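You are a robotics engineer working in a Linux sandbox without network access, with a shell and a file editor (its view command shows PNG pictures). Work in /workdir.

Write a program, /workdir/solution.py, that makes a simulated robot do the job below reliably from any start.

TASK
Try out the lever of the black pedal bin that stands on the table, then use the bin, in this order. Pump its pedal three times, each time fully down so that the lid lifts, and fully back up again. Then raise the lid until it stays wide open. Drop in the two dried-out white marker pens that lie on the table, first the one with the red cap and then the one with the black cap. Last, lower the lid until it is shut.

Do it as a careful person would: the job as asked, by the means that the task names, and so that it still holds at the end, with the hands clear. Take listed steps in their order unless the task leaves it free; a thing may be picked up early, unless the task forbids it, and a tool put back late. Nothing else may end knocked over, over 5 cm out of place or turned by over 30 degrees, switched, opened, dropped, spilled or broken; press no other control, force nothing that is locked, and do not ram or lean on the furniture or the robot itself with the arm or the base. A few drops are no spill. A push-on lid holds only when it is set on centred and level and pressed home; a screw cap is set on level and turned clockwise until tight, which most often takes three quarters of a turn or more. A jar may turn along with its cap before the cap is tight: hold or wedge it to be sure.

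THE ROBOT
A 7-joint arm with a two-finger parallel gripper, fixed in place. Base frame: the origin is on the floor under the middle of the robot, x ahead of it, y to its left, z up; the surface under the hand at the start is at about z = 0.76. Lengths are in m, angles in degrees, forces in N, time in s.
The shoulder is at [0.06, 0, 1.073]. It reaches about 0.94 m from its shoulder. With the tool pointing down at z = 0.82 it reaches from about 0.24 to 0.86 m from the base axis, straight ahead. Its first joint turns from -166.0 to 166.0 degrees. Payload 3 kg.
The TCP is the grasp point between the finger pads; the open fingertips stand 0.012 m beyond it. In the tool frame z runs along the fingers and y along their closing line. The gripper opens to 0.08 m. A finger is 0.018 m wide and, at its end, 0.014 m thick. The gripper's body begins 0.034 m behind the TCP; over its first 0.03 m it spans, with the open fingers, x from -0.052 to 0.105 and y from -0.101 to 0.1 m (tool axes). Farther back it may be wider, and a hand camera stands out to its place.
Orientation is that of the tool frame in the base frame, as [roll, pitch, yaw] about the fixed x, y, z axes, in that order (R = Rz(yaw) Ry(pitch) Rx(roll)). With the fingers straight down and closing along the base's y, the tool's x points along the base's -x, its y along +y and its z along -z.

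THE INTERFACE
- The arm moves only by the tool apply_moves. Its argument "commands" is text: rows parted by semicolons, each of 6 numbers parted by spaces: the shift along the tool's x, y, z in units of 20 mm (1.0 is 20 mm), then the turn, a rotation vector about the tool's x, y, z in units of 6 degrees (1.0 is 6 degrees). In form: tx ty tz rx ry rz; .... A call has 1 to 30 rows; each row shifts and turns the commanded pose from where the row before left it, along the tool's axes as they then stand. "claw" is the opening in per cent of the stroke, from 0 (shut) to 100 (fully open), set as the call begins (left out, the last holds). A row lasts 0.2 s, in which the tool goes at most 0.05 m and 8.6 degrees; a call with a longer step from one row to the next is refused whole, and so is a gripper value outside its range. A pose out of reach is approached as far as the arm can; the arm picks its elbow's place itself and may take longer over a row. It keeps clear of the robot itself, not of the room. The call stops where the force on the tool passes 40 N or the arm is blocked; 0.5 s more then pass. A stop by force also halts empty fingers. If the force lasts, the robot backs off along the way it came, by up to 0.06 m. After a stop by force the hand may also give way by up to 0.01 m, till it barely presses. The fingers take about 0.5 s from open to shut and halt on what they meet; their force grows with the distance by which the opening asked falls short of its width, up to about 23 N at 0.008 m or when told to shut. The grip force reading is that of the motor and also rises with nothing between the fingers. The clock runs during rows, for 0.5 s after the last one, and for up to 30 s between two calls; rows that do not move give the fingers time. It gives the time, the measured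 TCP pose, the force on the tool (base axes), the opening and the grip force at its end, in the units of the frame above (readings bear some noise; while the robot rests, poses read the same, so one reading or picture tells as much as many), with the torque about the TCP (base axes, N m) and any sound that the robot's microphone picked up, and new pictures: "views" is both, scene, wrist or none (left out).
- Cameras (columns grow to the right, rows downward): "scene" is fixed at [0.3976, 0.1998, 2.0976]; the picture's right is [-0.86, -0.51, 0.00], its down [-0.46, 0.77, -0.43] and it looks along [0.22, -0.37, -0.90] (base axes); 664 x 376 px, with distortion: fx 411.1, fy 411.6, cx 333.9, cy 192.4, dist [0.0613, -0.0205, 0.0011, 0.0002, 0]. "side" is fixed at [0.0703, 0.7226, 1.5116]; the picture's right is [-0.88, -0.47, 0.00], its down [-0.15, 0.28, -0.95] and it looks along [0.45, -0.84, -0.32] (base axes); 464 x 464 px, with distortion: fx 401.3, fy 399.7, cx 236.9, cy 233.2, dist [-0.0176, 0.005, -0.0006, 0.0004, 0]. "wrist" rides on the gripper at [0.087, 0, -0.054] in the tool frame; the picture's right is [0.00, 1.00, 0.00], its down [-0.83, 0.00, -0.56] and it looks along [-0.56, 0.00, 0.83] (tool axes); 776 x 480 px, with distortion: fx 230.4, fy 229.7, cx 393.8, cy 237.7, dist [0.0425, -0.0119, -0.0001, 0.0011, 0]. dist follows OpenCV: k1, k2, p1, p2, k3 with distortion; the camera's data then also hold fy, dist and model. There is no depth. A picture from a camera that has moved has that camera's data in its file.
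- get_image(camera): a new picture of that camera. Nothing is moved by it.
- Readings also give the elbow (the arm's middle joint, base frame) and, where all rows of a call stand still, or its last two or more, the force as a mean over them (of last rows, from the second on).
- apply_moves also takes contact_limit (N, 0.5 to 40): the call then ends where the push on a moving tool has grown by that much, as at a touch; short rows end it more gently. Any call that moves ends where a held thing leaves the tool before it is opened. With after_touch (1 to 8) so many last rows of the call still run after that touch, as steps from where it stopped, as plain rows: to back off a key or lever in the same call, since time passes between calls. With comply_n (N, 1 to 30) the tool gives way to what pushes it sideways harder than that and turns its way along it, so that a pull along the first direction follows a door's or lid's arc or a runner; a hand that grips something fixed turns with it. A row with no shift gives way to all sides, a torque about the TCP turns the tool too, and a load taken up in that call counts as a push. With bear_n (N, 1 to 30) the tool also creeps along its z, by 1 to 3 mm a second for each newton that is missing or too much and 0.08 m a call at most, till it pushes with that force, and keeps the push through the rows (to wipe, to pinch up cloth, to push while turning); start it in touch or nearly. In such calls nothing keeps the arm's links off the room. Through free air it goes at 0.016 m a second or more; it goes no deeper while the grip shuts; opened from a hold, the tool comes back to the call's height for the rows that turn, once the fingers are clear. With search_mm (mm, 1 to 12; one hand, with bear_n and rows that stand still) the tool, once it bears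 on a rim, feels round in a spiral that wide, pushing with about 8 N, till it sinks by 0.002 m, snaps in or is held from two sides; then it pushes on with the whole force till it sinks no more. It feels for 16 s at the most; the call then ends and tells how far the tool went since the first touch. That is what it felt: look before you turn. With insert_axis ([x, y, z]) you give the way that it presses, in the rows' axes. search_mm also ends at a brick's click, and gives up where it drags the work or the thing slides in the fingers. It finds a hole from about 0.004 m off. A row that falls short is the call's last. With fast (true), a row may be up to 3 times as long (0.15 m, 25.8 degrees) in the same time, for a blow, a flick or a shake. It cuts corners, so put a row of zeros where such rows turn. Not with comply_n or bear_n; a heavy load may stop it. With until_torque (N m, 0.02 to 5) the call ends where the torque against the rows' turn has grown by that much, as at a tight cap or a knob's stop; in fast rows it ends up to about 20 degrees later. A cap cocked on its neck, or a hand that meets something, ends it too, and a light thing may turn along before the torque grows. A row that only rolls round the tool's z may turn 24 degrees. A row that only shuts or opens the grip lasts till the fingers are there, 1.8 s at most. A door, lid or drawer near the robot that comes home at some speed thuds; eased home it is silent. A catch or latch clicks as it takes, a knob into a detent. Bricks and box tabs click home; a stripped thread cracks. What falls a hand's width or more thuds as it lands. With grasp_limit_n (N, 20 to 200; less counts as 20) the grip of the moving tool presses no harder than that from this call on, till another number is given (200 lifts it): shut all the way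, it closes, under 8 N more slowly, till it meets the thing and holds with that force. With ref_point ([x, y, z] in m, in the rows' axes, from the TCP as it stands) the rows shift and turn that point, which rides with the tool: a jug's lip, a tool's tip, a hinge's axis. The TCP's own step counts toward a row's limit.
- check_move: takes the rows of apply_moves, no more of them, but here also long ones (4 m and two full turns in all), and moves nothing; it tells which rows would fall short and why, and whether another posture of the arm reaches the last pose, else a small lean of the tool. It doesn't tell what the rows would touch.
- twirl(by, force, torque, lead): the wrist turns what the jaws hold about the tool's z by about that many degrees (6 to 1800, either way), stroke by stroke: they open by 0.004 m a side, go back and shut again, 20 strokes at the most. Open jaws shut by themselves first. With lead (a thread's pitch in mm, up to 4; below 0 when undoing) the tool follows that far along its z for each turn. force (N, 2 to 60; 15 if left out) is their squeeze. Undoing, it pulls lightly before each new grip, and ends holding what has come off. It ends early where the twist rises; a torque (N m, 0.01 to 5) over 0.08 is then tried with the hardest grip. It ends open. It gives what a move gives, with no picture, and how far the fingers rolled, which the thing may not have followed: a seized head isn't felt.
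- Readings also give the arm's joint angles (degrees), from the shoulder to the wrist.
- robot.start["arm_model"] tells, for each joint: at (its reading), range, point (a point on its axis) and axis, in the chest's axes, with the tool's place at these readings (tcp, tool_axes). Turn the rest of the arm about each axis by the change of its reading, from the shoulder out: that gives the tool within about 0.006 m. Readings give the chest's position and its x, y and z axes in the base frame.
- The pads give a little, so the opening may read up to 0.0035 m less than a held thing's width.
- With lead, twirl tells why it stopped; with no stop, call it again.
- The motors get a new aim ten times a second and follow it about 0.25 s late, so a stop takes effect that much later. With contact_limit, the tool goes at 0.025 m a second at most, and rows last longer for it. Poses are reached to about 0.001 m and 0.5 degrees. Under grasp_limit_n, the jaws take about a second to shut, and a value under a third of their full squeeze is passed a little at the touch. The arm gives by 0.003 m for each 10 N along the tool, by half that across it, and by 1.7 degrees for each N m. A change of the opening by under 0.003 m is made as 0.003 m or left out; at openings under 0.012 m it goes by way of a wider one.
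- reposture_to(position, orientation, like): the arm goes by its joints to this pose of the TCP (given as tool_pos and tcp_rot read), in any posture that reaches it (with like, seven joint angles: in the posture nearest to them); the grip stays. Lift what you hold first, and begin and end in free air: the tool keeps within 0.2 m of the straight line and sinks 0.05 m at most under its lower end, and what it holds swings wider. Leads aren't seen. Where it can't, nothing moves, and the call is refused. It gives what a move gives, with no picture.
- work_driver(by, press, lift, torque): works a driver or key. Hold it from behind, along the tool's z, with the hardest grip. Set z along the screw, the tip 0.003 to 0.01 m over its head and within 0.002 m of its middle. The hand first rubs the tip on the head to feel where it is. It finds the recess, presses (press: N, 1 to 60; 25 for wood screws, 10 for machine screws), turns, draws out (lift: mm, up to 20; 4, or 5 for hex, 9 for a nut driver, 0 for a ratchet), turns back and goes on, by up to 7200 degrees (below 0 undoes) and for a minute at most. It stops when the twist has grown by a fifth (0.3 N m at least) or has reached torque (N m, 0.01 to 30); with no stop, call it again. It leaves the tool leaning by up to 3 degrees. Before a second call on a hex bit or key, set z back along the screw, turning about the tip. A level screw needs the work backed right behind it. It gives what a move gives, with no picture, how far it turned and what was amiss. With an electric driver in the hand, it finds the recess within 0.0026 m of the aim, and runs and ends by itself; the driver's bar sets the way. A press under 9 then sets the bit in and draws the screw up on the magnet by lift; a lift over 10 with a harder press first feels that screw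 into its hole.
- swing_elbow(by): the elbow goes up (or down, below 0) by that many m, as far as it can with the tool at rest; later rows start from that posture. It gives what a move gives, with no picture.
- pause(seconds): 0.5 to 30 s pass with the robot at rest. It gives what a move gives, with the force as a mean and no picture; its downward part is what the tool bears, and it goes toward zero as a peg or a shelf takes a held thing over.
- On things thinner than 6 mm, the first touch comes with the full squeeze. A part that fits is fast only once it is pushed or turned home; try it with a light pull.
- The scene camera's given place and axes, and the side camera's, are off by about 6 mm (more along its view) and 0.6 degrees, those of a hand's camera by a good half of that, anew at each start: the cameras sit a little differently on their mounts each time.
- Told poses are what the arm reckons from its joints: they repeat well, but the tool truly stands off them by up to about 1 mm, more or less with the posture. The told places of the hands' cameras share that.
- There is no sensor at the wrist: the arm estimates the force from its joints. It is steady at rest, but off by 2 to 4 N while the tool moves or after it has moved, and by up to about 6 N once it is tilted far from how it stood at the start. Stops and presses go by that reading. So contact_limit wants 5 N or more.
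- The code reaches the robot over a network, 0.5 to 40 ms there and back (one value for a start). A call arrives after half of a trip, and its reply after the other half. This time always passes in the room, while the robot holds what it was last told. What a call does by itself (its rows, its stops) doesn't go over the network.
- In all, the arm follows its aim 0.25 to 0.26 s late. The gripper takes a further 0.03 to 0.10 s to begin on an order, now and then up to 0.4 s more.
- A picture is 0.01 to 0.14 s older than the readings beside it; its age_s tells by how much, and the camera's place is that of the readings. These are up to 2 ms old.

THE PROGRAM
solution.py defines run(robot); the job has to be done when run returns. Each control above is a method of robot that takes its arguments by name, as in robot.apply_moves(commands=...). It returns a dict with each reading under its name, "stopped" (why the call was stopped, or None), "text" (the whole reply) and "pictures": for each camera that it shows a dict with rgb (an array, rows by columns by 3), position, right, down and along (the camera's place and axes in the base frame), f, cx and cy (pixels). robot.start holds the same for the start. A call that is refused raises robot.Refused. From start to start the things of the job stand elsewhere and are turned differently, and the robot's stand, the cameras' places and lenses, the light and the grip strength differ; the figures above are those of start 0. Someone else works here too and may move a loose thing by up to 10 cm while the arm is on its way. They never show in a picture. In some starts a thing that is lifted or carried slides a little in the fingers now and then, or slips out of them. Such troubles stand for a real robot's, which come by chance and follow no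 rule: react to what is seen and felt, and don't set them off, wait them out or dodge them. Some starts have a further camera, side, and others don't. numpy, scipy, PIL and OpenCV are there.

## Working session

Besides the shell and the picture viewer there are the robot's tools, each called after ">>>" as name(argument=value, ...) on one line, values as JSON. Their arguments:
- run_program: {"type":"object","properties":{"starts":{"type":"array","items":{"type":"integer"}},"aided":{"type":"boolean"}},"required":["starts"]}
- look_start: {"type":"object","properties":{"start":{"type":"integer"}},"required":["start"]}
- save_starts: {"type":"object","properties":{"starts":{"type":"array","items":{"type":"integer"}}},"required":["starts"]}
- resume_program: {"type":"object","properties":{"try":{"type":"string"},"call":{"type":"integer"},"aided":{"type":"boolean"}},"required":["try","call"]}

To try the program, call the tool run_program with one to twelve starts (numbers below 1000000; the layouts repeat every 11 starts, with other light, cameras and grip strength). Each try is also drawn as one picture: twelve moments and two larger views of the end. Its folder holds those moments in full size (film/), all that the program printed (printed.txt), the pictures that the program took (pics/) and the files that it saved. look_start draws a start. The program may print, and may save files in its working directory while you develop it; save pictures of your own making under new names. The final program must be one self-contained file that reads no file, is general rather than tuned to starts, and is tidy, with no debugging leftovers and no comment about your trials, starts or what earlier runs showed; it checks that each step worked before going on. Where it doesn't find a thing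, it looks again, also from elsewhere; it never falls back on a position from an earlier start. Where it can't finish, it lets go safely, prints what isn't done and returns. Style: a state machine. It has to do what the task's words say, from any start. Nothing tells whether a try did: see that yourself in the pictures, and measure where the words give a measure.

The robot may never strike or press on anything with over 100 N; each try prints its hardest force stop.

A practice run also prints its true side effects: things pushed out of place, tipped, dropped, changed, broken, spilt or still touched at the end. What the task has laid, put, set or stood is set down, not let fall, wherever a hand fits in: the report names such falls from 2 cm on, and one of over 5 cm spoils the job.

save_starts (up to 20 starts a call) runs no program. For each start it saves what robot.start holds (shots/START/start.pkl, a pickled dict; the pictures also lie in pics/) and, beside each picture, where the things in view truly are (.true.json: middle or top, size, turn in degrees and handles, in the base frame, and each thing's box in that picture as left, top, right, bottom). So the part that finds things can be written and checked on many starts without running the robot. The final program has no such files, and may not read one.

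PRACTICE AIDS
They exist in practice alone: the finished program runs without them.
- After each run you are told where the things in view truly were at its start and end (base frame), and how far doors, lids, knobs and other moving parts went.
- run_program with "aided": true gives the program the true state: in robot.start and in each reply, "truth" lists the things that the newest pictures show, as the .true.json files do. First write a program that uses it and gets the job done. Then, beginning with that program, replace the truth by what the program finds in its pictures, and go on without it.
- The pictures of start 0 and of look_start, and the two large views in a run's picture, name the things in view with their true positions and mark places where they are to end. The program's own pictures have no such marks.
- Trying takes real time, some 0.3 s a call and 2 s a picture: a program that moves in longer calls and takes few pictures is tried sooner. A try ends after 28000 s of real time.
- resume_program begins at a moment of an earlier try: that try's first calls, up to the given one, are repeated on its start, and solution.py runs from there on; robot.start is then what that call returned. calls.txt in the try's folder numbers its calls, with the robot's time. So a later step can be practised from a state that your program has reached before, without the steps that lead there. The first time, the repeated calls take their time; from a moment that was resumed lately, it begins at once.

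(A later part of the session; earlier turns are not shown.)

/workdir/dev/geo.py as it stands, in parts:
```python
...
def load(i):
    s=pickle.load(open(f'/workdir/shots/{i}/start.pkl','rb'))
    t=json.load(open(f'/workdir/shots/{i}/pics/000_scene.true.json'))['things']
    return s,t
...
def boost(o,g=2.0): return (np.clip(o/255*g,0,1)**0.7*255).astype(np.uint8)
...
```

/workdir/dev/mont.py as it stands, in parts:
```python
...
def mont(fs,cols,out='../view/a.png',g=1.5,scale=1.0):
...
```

```bash
cd /workdir && ls . src dev runs | head -80 && cat src/s1_geometry.py src/s2_things.py
```

```text
.:
dev
pics
runs
shots
solution.py
src
start0
view

dev:
base.py
ex1.py
ex2.py
ex3.py
ex4.py
ex5.py
ex6.py
geo.py
kin.py
mont.py
opt1.py
opt2.py

runs:
002_start0
003_start0
004_start0
005_start0
006_start0
007_start0
007_start1
007_start10
007_start11
007_start2
007_start3
007_start4
007_start5
007_start6
007_start7
007_start8
007_start9

src:
s1_geometry.py
s2_things.py
s4_arm.py
"""Pump a pedal bin's pedal, raise its lid, drop two marker pens in and lower the lid.

The program is a state machine (class Job). It finds the bin, the pens and the clutter in its
pictures, plans each hand pose against a model of the arm and the room, and checks each step.
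Lengths are in metres and angles in radians, unless a name says otherwise.
"""
import cv2
import numpy as np
from scipy import ndimage
from scipy.spatial.transform import Rotation

# ----------------------------------------------------------------------------------------------
# Geometry
# ----------------------------------------------------------------------------------------------

TABLE_Z = 0.76
UP = np.array([0.0, 0.0, 1.0])


def unit(v):
    v = np.asarray(v, float)
    return v / np.linalg.norm(v, axis=-1, keepdims=True)


def turn(vector):
    """Rotation matrices of rotation vectors."""
    return Rotation.from_rotvec(vector).as_matrix()


def turn_of(matrix):
    """Rotation vectors of rotation matrices."""
    return Rotation.from_matrix(matrix).as_rotvec()


def frame(z, x):
    """Axes (as columns) with the given z, and with x as near to the given one as can be."""
    z = unit(z)
    x = unit(x - z * np.sum(np.asarray(x) * z, -1, keepdims=True))
    return np.stack([x, np.cross(z, x), z], -1)


def heading(angle):
    """Level unit vectors."""
    angle = np.asarray(angle, float)
    return np.stack([np.cos(angle), np.sin(angle), np.zeros_like(angle)], -1)


def rings(profile, count):
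    """Points on level circles about the z axis; the profile lists (radius, z)."""
    around = heading(np.linspace(0, 2 * np.pi, count, endpoint=False))
    return np.vstack([radius * around + z * UP for radius, z in profile])


def box_points(x, y, z, step):
    """Points on the faces of a box."""
    lines = [np.linspace(a, b, int(np.ceil((b - a) / step)) + 1) for a, b in (x, y, z)]
    grid = np.stack(np.meshgrid(*lines, indexing="ij"), -1)
    shell = np.ones(grid.shape[:3], bool)
    shell[1:-1, 1:-1, 1:-1] = False
    return grid[shell]


def cylinder_gap(points, centre, radius, bottom, top):
    """Signed distance from an upright cylinder."""
    out = np.hypot(points[..., 0] - centre[0], points[..., 1] - centre[1]) - radius
    over = np.maximum(points[..., 2] - top, bottom - points[..., 2])
    return np.where((out > 0) & (over > 0), np.hypot(out, over), np.maximum(out, over))


def box_gap(points, low, high):
    """Signed distance from a box that is square to the axes."""
    out = np.maximum(np.array(low) - points, points - np.array(high))
    return np.linalg.norm(np.maximum(out, 0), axis=-1) + np.minimum(out.max(-1), 0)


# ----------------------------------------------------------------------------------------------
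# The things of the job
# ----------------------------------------------------------------------------------------------

def plate(x0, x1, half0, half1, corner, z0, z1):
    """Corner points of a flat plate with rounded corners; it is half0 wide at x0, half1 at x1."""
    outline = []
    for k, (x, y) in enumerate([(x1, half1), (x0, half0), (x0, -half0), (x1, -half1)]):
        middle = np.array([x, y, 0]) - corner * np.sqrt(2) * heading((k + 0.5) * np.pi / 2)
        outline.append(middle + corner * heading(np.linspace(k, k + 1, 4) * np.pi / 2))
    outline = np.vstack(outline)
    return np.vstack([outline + z0 * UP, outline + z1 * UP])


class Bin:
    """The bin's shape and place. Its frame stands on the table, with x toward the pedal."""

    RADIUS = 0.127
    RIM_Z = 0.347
    HINGE = np.array([-0.125, 0.0, 0.349])
    WIDE_OPEN = np.radians(94)
    TAB_Z = 0.353
    PEDAL_Z = 0.044
    PEDAL_TRAVEL = 0.027
    FIXED_PARTS = {
        "foot": rings([(0.127, 0.0), (0.127, 0.022)], 48),
        "wall": rings([(0.1235, 0.022), (0.1235, 0.333)], 72),
        "band": rings([(0.126, 0.333), (0.126, 0.346)], 72),
        "pedal": plate(0.128, 0.175, 0.045, 0.045, 0.008, 0.035, 0.044),
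    }
    LID_PARTS = {
        "lid": rings([(0.125, 0.349), (0.125, 0.356), (0.115, 0.366), (0.09, 0.378),
                      (0.05, 0.386), (0.01, 0.389)], 72),
        "tab": plate(0.11, 0.147, 0.04, 0.034, 0.006, 0.351, 0.355),
    }

    def __init__(self, x, y, yaw, z=TABLE_Z):
        self.yaw = yaw
        self.origin = np.array([x, y, z])
        self.axes = turn(yaw * UP)
        self.side = 1.0 if self.local(np.zeros(3))[1] > 0 else -1.0

    def world(self, points):
        return np.asarray(points, float) @ self.axes.T + self.origin

    def local(self, points):
        return (points - self.origin) @ self.axes

    def near_side(self, points):
        """World points, from bin coordinates whose y counts toward the robot."""
        return self.world(np.asarray(points, float) * [1, self.side, 1])

    @classmethod
    def swing(cls, points, lid):
        """Where points of the shut lid are once it has turned by this angle (bin frame)."""
        return (points - cls.HINGE) @ turn([0, lid, 0]) + cls.HINGE

    def parts(self, lid):
        """The convex parts as world points, by name."""
        swung = {name: self.swing(points, lid) for name, points in self.LID_PARTS.items()}
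        return {name: self.world(points) for name, points in {**self.FIXED_PARTS, **swung}.items()}

    def gap(self, points, lid):
        """Signed distance from the bin; an open bin is hollow."""
        local = self.local(points)
        on_lid = self.swing(local, -lid)
        body = cylinder_gap(local, (0, 0), self.RADIUS, -1, self.RIM_Z)
        if lid > 1:
            body = np.maximum(body, -cylinder_gap(local, (0, 0), self.RADIUS - 0.01, 0.03, 1))
        return np.minimum.reduce([
            body,
            box_gap(local, (0.12, -0.045, 0.015), (0.175, 0.045, self.PEDAL_Z)),
            cylinder_gap(on_lid, (0, 0), self.RADIUS, self.RIM_Z, 0.365),
            cylinder_gap(on_lid, (0, 0), 0.105, self.RIM_Z, 0.39),
            box_gap(on_lid, (0.11, -0.038, 0.35), (0.147, 0.038, 0.356))])


class Pen:
    """A marker lying on the table: its middle and the unit vector toward its cap."""

    LENGTH = 0.135
    RADIUS = 0.009

    def __init__(self, colour, middle, toward_cap):
        self.colour, self.middle, self.axis = colour, middle, toward_cap

    def gap(self, points):
        along = np.clip((points - self.middle) @ self.axis, -self.LENGTH / 2, self.LENGTH / 2)
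        nearest = self.middle + along[..., None] * self.axis
        return np.linalg.norm(points - nearest, axis=-1) - self.RADIUS
```

```bash
cd /workdir && cat src/s4_arm.py && cat dev/ex6.py dev/geo.py dev/mont.py
```

```text
# ----------------------------------------------------------------------------------------------
# The arm: its model and its moves
# ----------------------------------------------------------------------------------------------

FINGERTIP = 0.012
FULL_OPENING = 0.08
CAMERA_PLACE = np.array([0.087, 0.0, -0.054])
CAMERA_AXES = frame([-0.56, 0.0, 0.83], [1.0, 0.0, 0.0])
HAND = np.vstack([
    box_points((-0.021, 0.021), (-0.103, 0.103), (-0.075, -0.034), 0.021),
    box_points((-0.024, 0.024), (-0.1, 0.1), (-0.12, -0.09), 0.05),
    box_points((-0.052, -0.03), (-0.021, 0.021), (-0.083, -0.044), 0.022),
    box_points((-0.013, 0.013), (-0.013, 0.013), (-0.027, -0.002), 0.03) @ CAMERA_AXES.T
    + CAMERA_PLACE,
    np.linspace([0.035, 0, -0.093], [0.08, 0, -0.075], 4),
    box_points((-0.018, 0.018), (-0.095, -0.06), (-0.15, -0.115), 0.04),
    rings([(0.046, -0.112), (0.046, -0.14), (0.046, -0.17)], 12)])
PAD = box_points((-0.009, 0.009), (0.0, 0.014), (-0.006, FINGERTIP), 0.02)
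KNUCKLE = box_points((-0.0105, 0.0105), (0.012, 0.026), (-0.034, -0.02), 0.03)


def both_fingers(points, opening):
    one = points + [0, opening / 2, 0]
    return np.vstack([one, one * [1, -1, 1]])


def hand_points(opening, pads=True):
    """Points on the hand's surface, in the tool frame."""
    finger = np.vstack([PAD, KNUCKLE]) if pads else KNUCKLE
    return np.vstack([HAND, both_fingers(finger, opening)])


def placed(points, p, R):
    """Tool-frame points at each of the poses (p, R)."""
    return p[..., None, :] + points @ np.swapaxes(R, -1, -2)


class Chain:
    """Kinematics of the arm, for many postures at once."""

    LEAST_ELBOW_BEND = np.radians(28)

    def __init__(self, start):
        model = start["arm_model"]
        chest, axes = np.array(start["chest position"]), np.array(start["chest axes"])
        self.at = np.radians(model["at"])
        self.low, self.high = np.radians(model["range"]).T
        self.low[3] = self.LEAST_ELBOW_BEND
        self.points = np.array(model["point"]) @ axes + chest
        self.axes = unit(np.array(model["axis"]) @ axes)
        self.tcp = np.array(model["tcp"]) @ axes + chest
        self.tool = (np.array(model["tool_axes"]) @ axes).T

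    def forward(self, q):
        """Tool positions and axes, and a point and the direction of each joint's axis."""
        R, shift, points, axes = np.tile(np.eye(3), (len(q), 1, 1)), 0.0, [], []
        for i in range(7):
            points.append(R @ self.points[i] + shift)
            axes.append(R @ self.axes[i])
            R = R @ turn((q[:, i:i + 1] - self.at[i]) * self.axes[i])
            shift = points[-1] - R @ self.points[i]
        return R @ self.tcp + shift, R @ self.tool, np.stack(points, 1), np.stack(axes, 1)

    def solve(self, p, R, q, steps):
        """Postures near q that reach the poses, and how far each one falls short."""
        for _ in range(steps):
            tcp, tool, points, axes = self.forward(q)
            miss = np.hstack([p - tcp, 0.3 * turn_of(R @ tool.transpose(0, 2, 1))])
            if np.abs(miss).max() < 3e-4:
                break
            effect = np.concatenate([np.cross(axes, tcp[:, None] - points), 0.3 * axes], 2)
            normal = effect.transpose(0, 2, 1) @ effect + 4e-4 * np.eye(6)
            step = (effect @ np.linalg.solve(normal, miss[..., None]))[..., 0]
            step *= np.minimum(1, 0.3 / (np.abs(step).max(1, keepdims=True) + 1e-9))
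            q = np.clip(q + step, self.low, self.high)
        return q, np.linalg.norm(miss, axis=1)

    def links(self, q):
        """Spheres that cover the arm from elbow to wrist: centres and radii."""
        tcp, tool, points, axes = self.forward(q)
        elbow, wrist, along, aside = points[:, 3], points[:, 4], axes[:, 4], axes[:, 5]
        back = -tool[:, :, 2]
        spheres = [(elbow + 0.06 * axes[:, 3], 0.062), (elbow - 0.06 * axes[:, 3], 0.062),
                   (wrist - 0.3 * along, 0.062), (wrist - 0.23 * along, 0.06),
                   (wrist - 0.16 * along + 0.06 * aside, 0.045),
                   (wrist - 0.08 * along + 0.085 * aside, 0.042),
                   (wrist + 0.08 * aside, 0.052), (wrist + 0.01 * aside, 0.056),
                   (tcp + 0.2 * back, 0.05), (tcp + 0.245 * back, 0.05),
                   ((wrist + tcp + 0.207 * back) / 2, 0.05)]
        return np.stack([c for c, _ in spheres], 1), np.array([r for _, r in spheres])

    def slack(self, q):
        """The least angle that is left to a joint's limit."""
        return np.minimum(q - self.low, self.high - q).min(-1)


class Room:
    """What the arm has to keep clear of."""

    COLUMN = ((0.05, 0.0), 0.1, 0.0, 1.14)
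    MAST = ((-0.18, 0.165), 0.08, 0.0, 1.65)
    UNSEEN_HEIGHT = 0.16

    def __init__(self):
        self.bin, self.lid, self.clutter, self.pens = None, 0.0, None, {}

    def gap(self, points, ignore=None):
        """Distance from the nearest thing, leaving out the pen of the colour to ignore."""
        height = points[..., 2] - TABLE_Z
        gaps = [cylinder_gap(points, *self.COLUMN), cylinder_gap(points, *self.MAST), height]
        gaps.append(self.clutter.gap(points) if self.clutter else height - self.UNSEEN_HEIGHT)
        if self.bin:
            gaps.append(self.bin.gap(points, self.lid))
        gaps += [pen.gap(points) for colour, pen in self.pens.items() if colour != ignore]
        return np.minimum.reduce(gaps)


class Trouble(Exception):
    """A step did not go as planned."""


class Arm:
    """Moves the robot, and remembers its last readings and the pose last asked of it."""

    TRAVEL_GAP = 0.05
    JOINT_WEIGHTS = np.array([1.0, 1.0, 1.0, 0.8, 0.5, 0.5, 0.3])

    def __init__(self, robot, room):
        self.robot, self.room = robot, room
        self.chain = Chain(robot.start)
        self.random = np.random.default_rng(0)
        self.load = np.zeros((0, 3))
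        self.take(robot.start)

    def take(self, reply, aim=None):
        self.reply = reply
        self.p = np.array(reply["tool_pos"])
        self.R = Rotation.from_euler("xyz", reply["tcp_rot"], degrees=True).as_matrix()
        self.q = np.radians(reply["joint angles"])
        self.force = np.array(reply["force"])
        self.opening = reply["width"]
        self.stopped = reply["stopped"]
        reached = aim is not None and not self.stopped and np.linalg.norm(aim[0] - self.p) < 0.015
        self.aim = aim if reached else (self.p, self.R)

    def heard(self, sound):
        return sound in self.reply["text"].partition("heard:")[2]

    # Straight moves

    def glide(self, poses, step=0.03, rest=0, opening=None, **options):
        """Go in straight lines through the poses, then rest for so many rows; tell if it did."""
        p, R = self.aim
        rows, aims = [], []
        for next_p, next_R in poses:
            shift, spin = next_p - p, turn_of(R.T @ next_R)
            count = int(np.ceil(max(np.linalg.norm(shift) / step,
                                    np.linalg.norm(spin) / np.radians(7), 1e-3)))
            for _ in range(count):
                rows.append(np.r_[R.T @ shift / 0.02, np.degrees(spin) / 6] / count)
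                p, R = p + shift / count, R @ turn(spin / count)
                aims.append((p, R))
        rows += [np.zeros(6)] * rest
        aims += [(p, R)] * rest
        if opening is not None:
            options["claw"] = float(100 * opening / FULL_OPENING)
        for first in range(0, len(rows), 30):
            text = "; ".join(" ".join(f"{v:.5f}" for v in row) for row in rows[first:first + 30])
            self.take(self.robot.apply_moves(commands=text, **options), aims[first:first + 30][-1])
            if self.stopped:
                return False
        return np.linalg.norm(self.p - p) < 0.015

    def shift(self, by, **options):
        return self.glide([(self.aim[0] + by, self.aim[1])], **options)

    def grip(self, opening):
        self.glide([], rest=3, opening=opening)

    # Planned moves

    def link_gaps(self, q):
        centres, radii = self.chain.links(q)
        return (self.room.gap(centres) - radii).min(-1)

    def gaps(self, q):
        """How clear of the room the arm, the hand and its load are in each posture."""
        points = np.vstack([hand_points(self.opening), self.load])
        hand = self.room.gap(placed(points, *self.chain.forward(q)[:2])).min(-1)
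        return np.minimum(hand, self.link_gaps(q))

    def postures(self, p, R, tries=8):
        """For each way (p: ways x poses x 3), the best first posture and its merit.

        The merit is in metres of clearance: at most 0, less where the links come near the room,
        a joint nears its limit or the posture is far from the present one.
        """
        ways, count = p.shape[:2]
        p, R = np.repeat(p, tries, 0), np.repeat(R, tries, 0)
        q = np.array([0, 0.2, 0, 1.8, 0, 1.2, -0.8]) + self.random.uniform(-1, 1, (len(p), 7)) * [
            0.6, 0.3, 0.7, 0.3, 2.0, 0.3, 2.4]
        q[:, 0] += np.arctan2(p[:, 0, 1], p[:, 0, 0])
        q[::tries] = self.q
        first, worst = self.chain.solve(p[:, 0], R[:, 0], q, 50)
        q, slack, gap, jump = first, self.chain.slack(first), self.link_gaps(first), 0.0
        for k in range(1, count):
            before = q
            q, miss = self.chain.solve(p[:, k], R[:, k], q, 8)
            worst, jump = np.maximum(worst, miss), np.maximum(jump, np.abs(q - before).max(1))
            slack, gap = np.minimum(slack, self.chain.slack(q)), np.minimum(gap, self.link_gaps(q))
        merit = (np.minimum(gap - 0.03, 0) + 0.04 * np.minimum(slack - 0.15, 0)
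                 + 0.05 * np.minimum(0.4 - jump, 0) - 0.001 * np.abs(first[:, 2])
                 - 0.001 * np.linalg.norm((first - self.q) * self.JOINT_WEIGHTS, axis=1))
        merit = np.where((worst < 0.001) & (gap > 0.005), merit, -np.inf).reshape(ways, tries)
        best = merit.argmax(1)
        return first.reshape(ways, tries, 7)[np.arange(ways), best], merit.max(1)

    def route(self, goal):
        """Postures that lead to the goal clear of the room: straight, else by way of one or two."""
        ends = self.gaps(np.array([self.q, goal]))
        share = np.linspace(0, 1, 16)

        def clear(a, b, gap_a, gap_b):
            need = np.minimum(np.minimum(gap_a + 0.1 * share, gap_b + 0.1 * (1 - share)) - 0.004,
                              self.TRAVEL_GAP)
            return np.all(self.gaps(a + share[:, None] * (b - a)) > need)

        def length(q):
            return np.linalg.norm(q * self.JOINT_WEIGHTS, axis=-1)

        if clear(self.q, goal, *ends):
            return [goal]
        vias = self.q + self.random.uniform(0, 1, (600, 1)) * (goal - self.q)
        vias += self.random.normal(0, 1, (600, 7)) * self.random.uniform(0.05, 0.6, (600, 1))
        vias = np.clip(vias, self.chain.low + 0.1, self.chain.high - 0.1)
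        vias = vias[self.gaps(vias) > self.TRAVEL_GAP]
        outs, ins = [], []
        for via in vias[np.argsort(length(vias - self.q) + length(vias - goal))][:250]:
            out, back = clear(self.q, via, ends[0], 1), clear(via, goal, 1, ends[1])
            if out and back:
                return [via, goal]
            outs += [via] * bool(out)
            ins += [via] * bool(back)
        for a in outs[:10]:
            for b in ins[:10]:
                if clear(a, b, 1, 1):
                    return [a, b, goal]
        raise Trouble("found no clear way for the arm")

    def travel(self, goal):
        """Go by the joints to a posture, in steps short enough to keep to the checked route."""
        for corner in self.route(goal):
            begin = self.q
            count = int(np.ceil(np.abs((corner - begin) * self.JOINT_WEIGHTS).max() / 0.6 + 1e-3))
            for q in np.linspace(begin, corner, count + 1)[1:]:
                p, R = (v[0] for v in self.chain.forward(q[None])[:2])
                try:
                    reply = self.robot.reposture_to(
                        position=p.tolist(), like=np.degrees(q).tolist(),
                        orientation=Rotation.from_matrix(R).as_euler("xyz", degrees=True).tolist())
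                except self.robot.Refused as refusal:
                    raise Trouble(f"a move was refused: {refusal}")
                self.take(reply, (p, R))
                if self.stopped:
                    raise Trouble(f"a move was stopped: {self.stopped}")

    def go_to_best(self, p, R, merits=0.0, tries=8):
        """Travel to the first pose of the best of several ways, and tell which way that is."""
        postures, ease = self.postures(p, R, tries)
        best = int(np.argmax(ease + merits))
        if not np.isfinite(ease[best]):
            raise Trouble("the arm can't reach the place")
        self.travel(postures[best])
        return best

    def aim_camera(self, eye, target):
        """Bring the hand's camera to a place, or as near as it gets, and point it at the target."""
        rolls = np.radians([0, -25, 25, -50, 50])
        toward_robot = unit(self.chain.points[0] - eye)
        ways = []
        for back in (0.0, 0.05, 0.1, 0.15):
            place = eye + back * toward_robot
            for roll in rolls:
                camera = frame(target - place, toward_robot * [1, 1, 0] - 0.5 * UP)
                R = camera @ turn(roll * UP) @ CAMERA_AXES.T
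                ways.append((place - R @ CAMERA_PLACE, R, -0.2 * back - 0.004 * abs(roll)))
        p, R, merits = (np.array(v) for v in zip(*ways))
        gaps = self.room.gap(placed(hand_points(self.opening), p, R)).min(-1)
        self.go_to_best(p[:, None], R[:, None], merits + np.minimum(gaps - self.TRAVEL_GAP, 0))


import pickle,time
def run(robot):
    room=Room(); arm=Arm(robot,room)
    t=robot.start['truth']; t=t['things'] if isinstance(t,dict) else t
    b=[o for o in t if o['name']=='pedal bin'][0]
    room.bin=B=Bin(b['centre'][0],b['centre'][1],np.radians(b['yaw']-90))
    out=[]
    for eye,tg in (((-0.05,0.5,0.5),(-0.05,0.15,0.05)),((-0.3,0.27,0.5),(-0.05,0.12,0.1)),((0.19,0.13,0.53),(0.15,0,0.2)),((0.45,0.3,0.38),(0.1,0.05,0.18))):
        t0=time.process_time()
        arm.aim_camera(B.near_side(eye),B.near_side(tg)); arm.glide([],rest=1,views='wrist')
        print(arm.reply['time'],arm.reply['joint angles'],B.local(arm.reply['pictures']['wrist']['position']).round(3),arm.stopped,round(time.process_time()-t0,2))
        out.append(arm.reply['pictures']['wrist'])
    f=np.radians(53); z=-heading(f); R=B.axes@frame(z,heading(f+np.pi/2)); p=B.world([0.145,0.02,0.353]-0.12*z)
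    arm.go_to_best(p[None,None],R[None,None],tries=16); arm.glide([],rest=1,views='wrist'); out.append(arm.reply['pictures']['wrist']); print(arm.reply['joint angles'])
    arm.glide([(B.world([0.145,0.02,0.353]-0.05*z),R)],rest=2,opening=0.036,views='wrist'); out.append(arm.reply['pictures']['wrist'])
    pickle.dump(dict(views=out,start=robot.start['pictures'],truth=t),open('data.pkl','wb'))
import numpy as np, cv2, json, pickle
def project(cam, P):
    P=np.asarray(P,float); d=P-np.asarray(cam['position'])
    x=d@np.asarray(cam['right']); y=d@np.asarray(cam['down']); z=d@np.asarray(cam['along'])
    z=np.where(z<1e-3,1e-3,z)
    x=x/z; y=y/z
    k1,k2,p1,p2,k3=cam['dist']; r2=np.minimum(x*x+y*y,4.5)
    g=1+k1*r2+k2*r2*r2+k3*r2**3
    xd=x*g+2*p1*x*y+p2*(r2+2*x*x); yd=y*g+p1*(r2+2*y*y)+2*p2*x*y
    return np.stack([cam['f']*xd+cam['cx'],cam['fy']*yd+cam['cy']],-1)
def ray(cam,uv):
    K=np.array([[cam['f'],0,cam['cx']],[0,cam['fy'],cam['cy']],[0,0,1]])
    n=cv2.undistortPoints(np.asarray(uv,float).reshape(-1,1,2),K,np.asarray(cam['dist'],float)).reshape(-1,2)
    return n[:,:1]*np.asarray(cam['right'])+n[:,1:]*np.asarray(cam['down'])+np.asarray(cam['along'])
def onplane(cam,uv,z):
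    r=ray(cam,uv); p=np.asarray(cam['position'])
    return p+r*((z-p[2])/r[:,2])[:,None]
def load(i):
    s=pickle.load(open(f'/workdir/shots/{i}/start.pkl','rb'))
    t=json.load(open(f'/workdir/shots/{i}/pics/000_scene.true.json'))['things']
    return s,t
def binpose(t):
    b=[o for o in t if o['name']=='pedal bin'][0]
    return np.array(b['centre'][:2]), np.radians(b['yaw']-90)
def topdown(cam,c,a,z,x0,x1,y0,y1,res):
    u=np.arange(x0,x1,res); v=np.arange(y1,y0,-res)
    U,V=np.meshgrid(u,v)
    P=np.stack([c[0]+U*np.cos(a)-V*np.sin(a),c[1]+U*np.sin(a)+V*np.cos(a),np.full_like(U,z)],-1)
    m=project(cam,P).astype(np.float32)
    return cv2.remap(cam['rgb'],m[...,0],m[...,1],cv2.INTER_CUBIC)
def boost(o,g=2.0): return (np.clip(o/255*g,0,1)**0.7*255).astype(np.uint8)
def loadpic(path):
    cam=json.load(open(path.replace('.png','.json')))
    for k in ('position','right','down','along','dist'): cam[k]=np.array(cam[k],float)
    cam['rgb']=cv2.imread(path)[...,::-1].copy(); return cam
def planeview(cam,o,eu,ev,u0,u1,v0,v1,res,grid=0.01,g=2.5):
    u=np.arange(u0,u1,res); v=np.arange(v1,v0,-res); U,V=np.meshgrid(u,v)
    P=o+U[...,None]*eu+V[...,None]*ev
    m=project(cam,P).astype(np.float32)
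    im=boost(cv2.remap(cam['rgb'],m[...,0],m[...,1],cv2.INTER_CUBIC),g)[...,::-1].copy()
    for a in np.arange(np.ceil(u0/grid),u1/grid):
        x=int(round((a*grid-u0)/res))
        if a%2==0: cv2.putText(im,str(int(round(a*grid*100))),(x-5,12),0,0.4,(0,255,255),1)
        for b in np.arange(np.ceil(v0/grid),v1/grid):
            y=int(round((v1-b*grid)/res)); cv2.circle(im,(x,y),1 if a%5==0 and b%5==0 else 0,(0,255,0),-1)
            if b%2==0: cv2.putText(im,str(int(round(b*grid*100))),(0,y+4),0,0.4,(0,255,255),1)
    return im
import sys,cv2,numpy as np
from geo import boost
def mont(fs,cols,out='../view/a.png',g=1.5,scale=1.0):
    ims=[boost(cv2.imread(f),g) if isinstance(f,str) else f for f in fs]
    if scale!=1: ims=[cv2.resize(i,None,fx=scale,fy=scale,interpolation=cv2.INTER_AREA if scale<1 else cv2.INTER_CUBIC) for i in ims]
    h=max(i.shape[0] for i in ims); w=max(i.shape[1] for i in ims)
    ims=[np.pad(i,((0,h-i.shape[0]),(0,w-i.shape[1]),(0,0))) for i in ims]
    for i,f in zip(ims,fs):
        if isinstance(f,str): cv2.putText(i,f.split('runs/')[-1].replace('/pics/',' '),(5,18),0,0.5,(0,0,255),1)
    while len(ims)%cols: ims.append(np.zeros_like(ims[0]))
    cv2.imwrite(out,np.vstack([np.hstack(ims[k:k+cols]) for k in range(0,len(ims),cols)]))
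if __name__=='__main__':
    import glob
    d=glob.glob(f'/workdir/runs/{int(sys.argv[1]):03d}_*')[0]
    mont([f'{d}/pics/{n}.png' for n in sys.argv[4:]],int(sys.argv[2]),'/workdir/view/a.png',scale=float(sys.argv[3]))
```

```bash
cd /workdir/dev && cat > ds.py <<'E'
import pickle,numpy as np,cv2
from geo import *
from mont import mont
def data(i): return pickle.load(open(f'/workdir/runs/007_start{i}/data.pkl','rb'))
E
python3 -c "
from ds import *
d=data(0)
mont([boost(v['rgb'][...,::-1],1.5) for v in d['views']],2)
print(d['truth'])
"
```

```text
[{'name': 'pedal', 'centre': [0.754, 0.1, 0.799], 'handles': [[0.754, 0.103, 0.804]], 'moves': 'turns', 'axis': [-1.0, 0.0, 0.0], 'pivot': [0.754, -0.145, 0.796], 'now': -0.0, 'shut_open': [0.0, 6.0]}, {'name': 'pedal bin lid', 'centre': [0.754, -0.049, 1.123], 'handles': [[0.754, 0.087, 1.111]], 'moves': 'turns', 'axis': [1.0, 0.0, 0.0], 'pivot': [0.754, -0.175, 1.109], 'now': -0.0, 'shut_open': [0.0, 94.0]}, {'name': 'marker pen', 'centre': [0.588, -0.134, 0.769], 'size': [0.135, 0.02, 0.018], 'yaw': -104.0, 'tilt': 0, 'foot_top_z': [0.76, 0.778]}, {'name': 'pedal bin', 'centre': [0.754, -0.05, 0.932], 'size': [0.25, 0.25, 0.345], 'yaw': 180.0, 'tilt': 0, 'foot_top_z': [0.76, 1.105]}, {'name': 'marker pen', 'centre': [0.411, -0.084, 0.769], 'size': [0.135, 0.02, 0.018], 'yaw': -136.0, 'tilt': 0, 'foot_top_z': [0.76, 0.778]}]
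```

View /workdir/view/a.png

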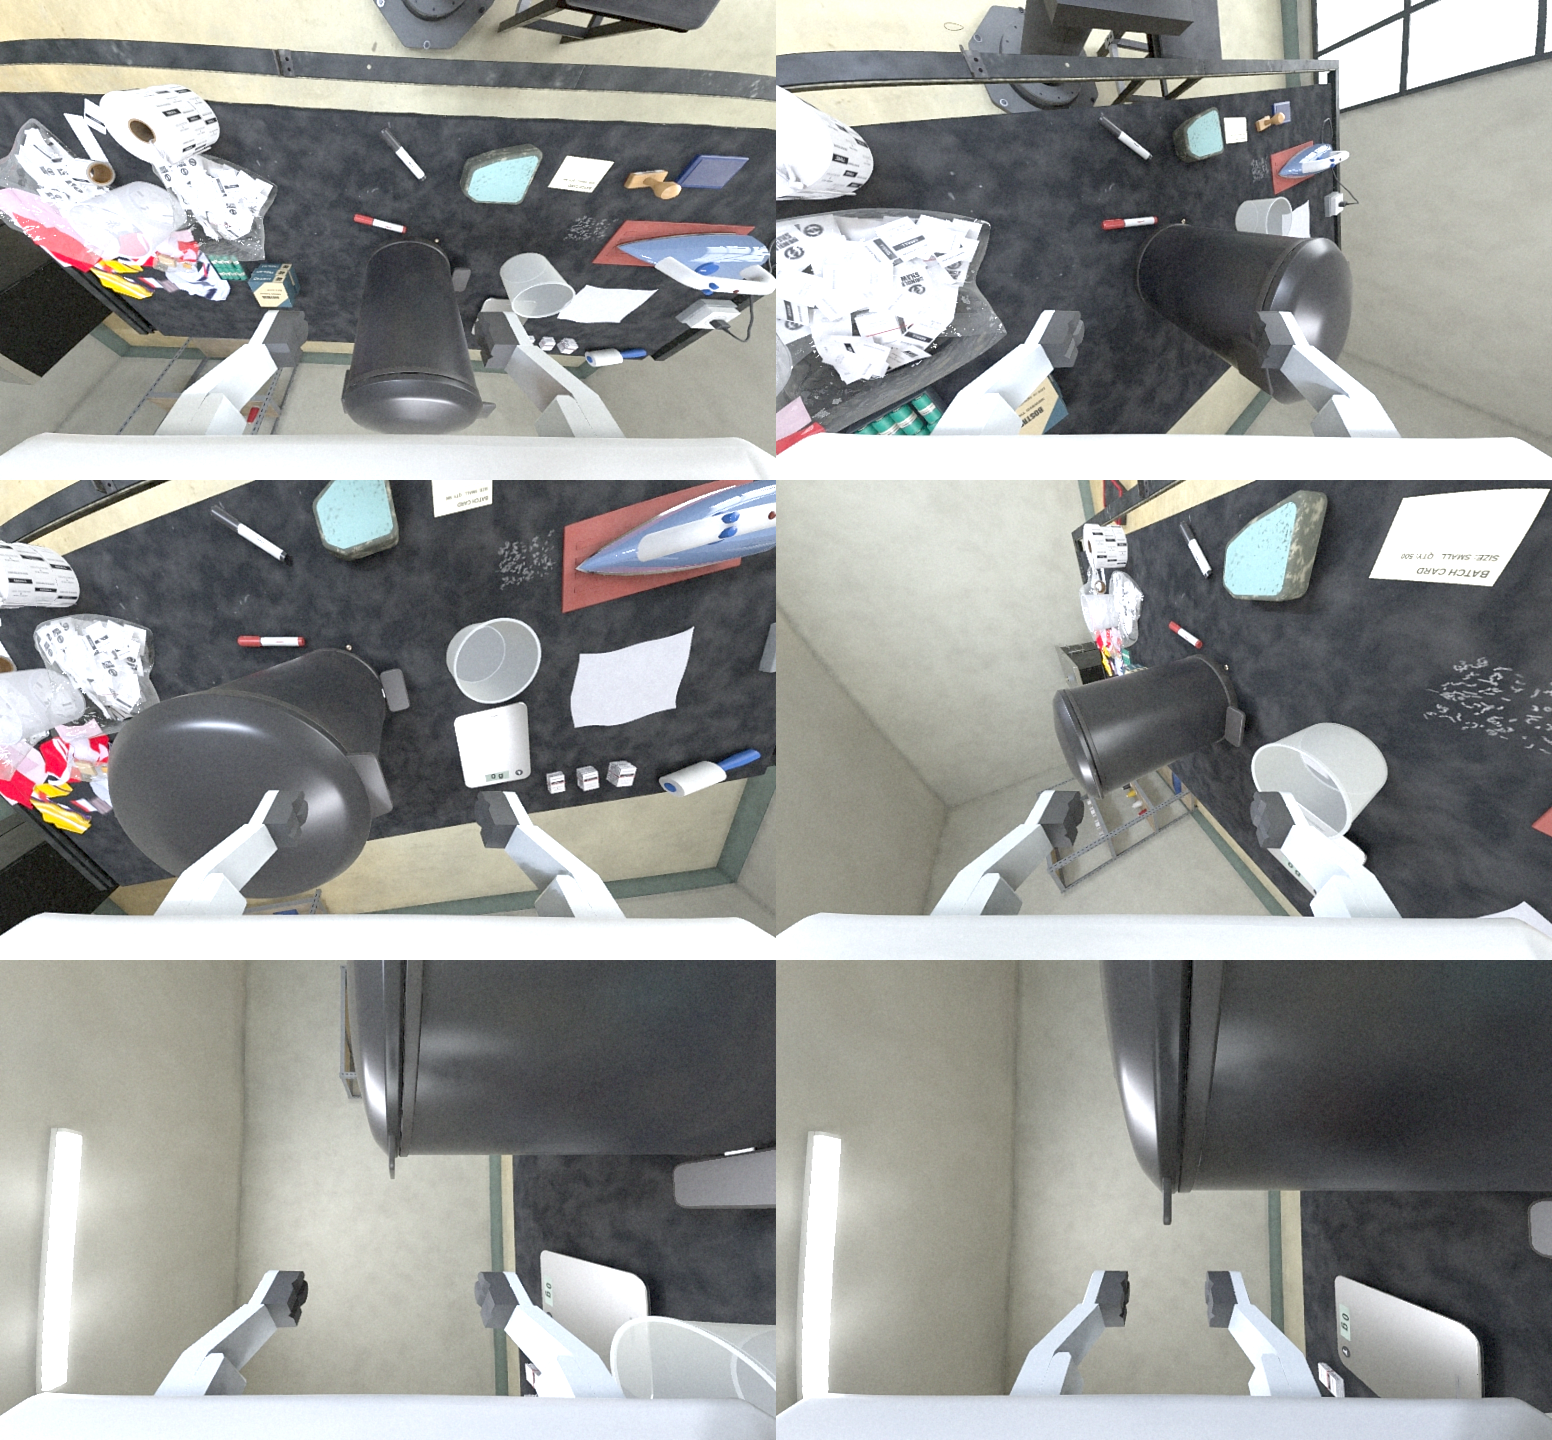

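```bash
cd /workdir/dev && python3 -c "
from ds import *
mont([boost(data(i)['start']['wrist']['rgb'][...,::-1],1.5) for i in range(12)],3,scale=0.8)
mont([boost(data(i)['start']['scene']['rgb'][...,::-1],1.5) for i in range(12)],3,out='../view/b.png',scale=0.95)
for i in range(12):
    s=data(i)['start']; print(i,list(s), s['wrist']['rgb'].shape, round(s['wrist']['f']), s['scene']['rgb'].shape, round(s['scene']['f']), np.round(s['scene']['position'],2), np.round(s['wrist']['position'],2))
"
```

```text
0 ['scene', 'wrist', 'side'] (480, 776, 3) 230 (376, 664, 3) 411 [0.4 0.2 2.1] [ 0.25 -0.04  1.53]
1 ['scene', 'wrist', 'side'] (480, 776, 3) 230 (376, 664, 3) 331 [ 0.41 -0.09  2.15] [0.21 0.16 1.51]
2 ['scene', 'wrist', 'side'] (480, 776, 3) 230 (376, 664, 3) 443 [ 0.43 -0.18  2.1 ] [-0.04 -0.33  1.51]
3 ['scene', 'wrist', 'side'] (480, 776, 3) 230 (376, 664, 3) 503 [ 0.55 -0.34  2.12] [ 0.21 -0.15  1.53]
4 ['scene', 'wrist', 'side'] (480, 776, 3) 230 (376, 664, 3) 467 [ 0.45 -0.38  2.16] [ 0.25 -0.02  1.53]
5 ['scene', 'wrist', 'side'] (480, 776, 3) 230 (376, 664, 3) 468 [ 0.48 -0.    2.15] [0.25 0.02 1.53]
6 ['scene', 'wrist', 'side'] (480, 776, 3) 230 (376, 664, 3) 413 [ 0.34 -0.27  2.1 ] [ 0.2  -0.18  1.53]
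7 ['scene', 'wrist', 'side'] (480, 776, 3) 230 (376, 664, 3) 423 [ 0.43 -0.29  2.09] [ 0.03 -0.31  1.53]
8 ['scene', 'wrist', 'side'] (480, 776, 3) 230 (376, 664, 3) 463 [ 0.38 -0.25  2.12] [-0.02 -0.33  1.53]
9 ['scene', 'wrist', 'side'] (480, 776, 3) 230 (376, 664, 3) 460 [0.64 0.17 2.11] [ 0.18 -0.21  1.51]
10 ['scene', 'wrist', 'side'] (480, 776, 3) 230 (376, 664, 3) 498 [ 0.43 -0.28  2.11] [ 0.09 -0.28  1.53]
11 ['scene', 'wrist', 'side'] (480, 776, 3) 230 (376, 664, 3) 503 [0.7  0.09 2.11] [0.25 0.01 1.53]
```

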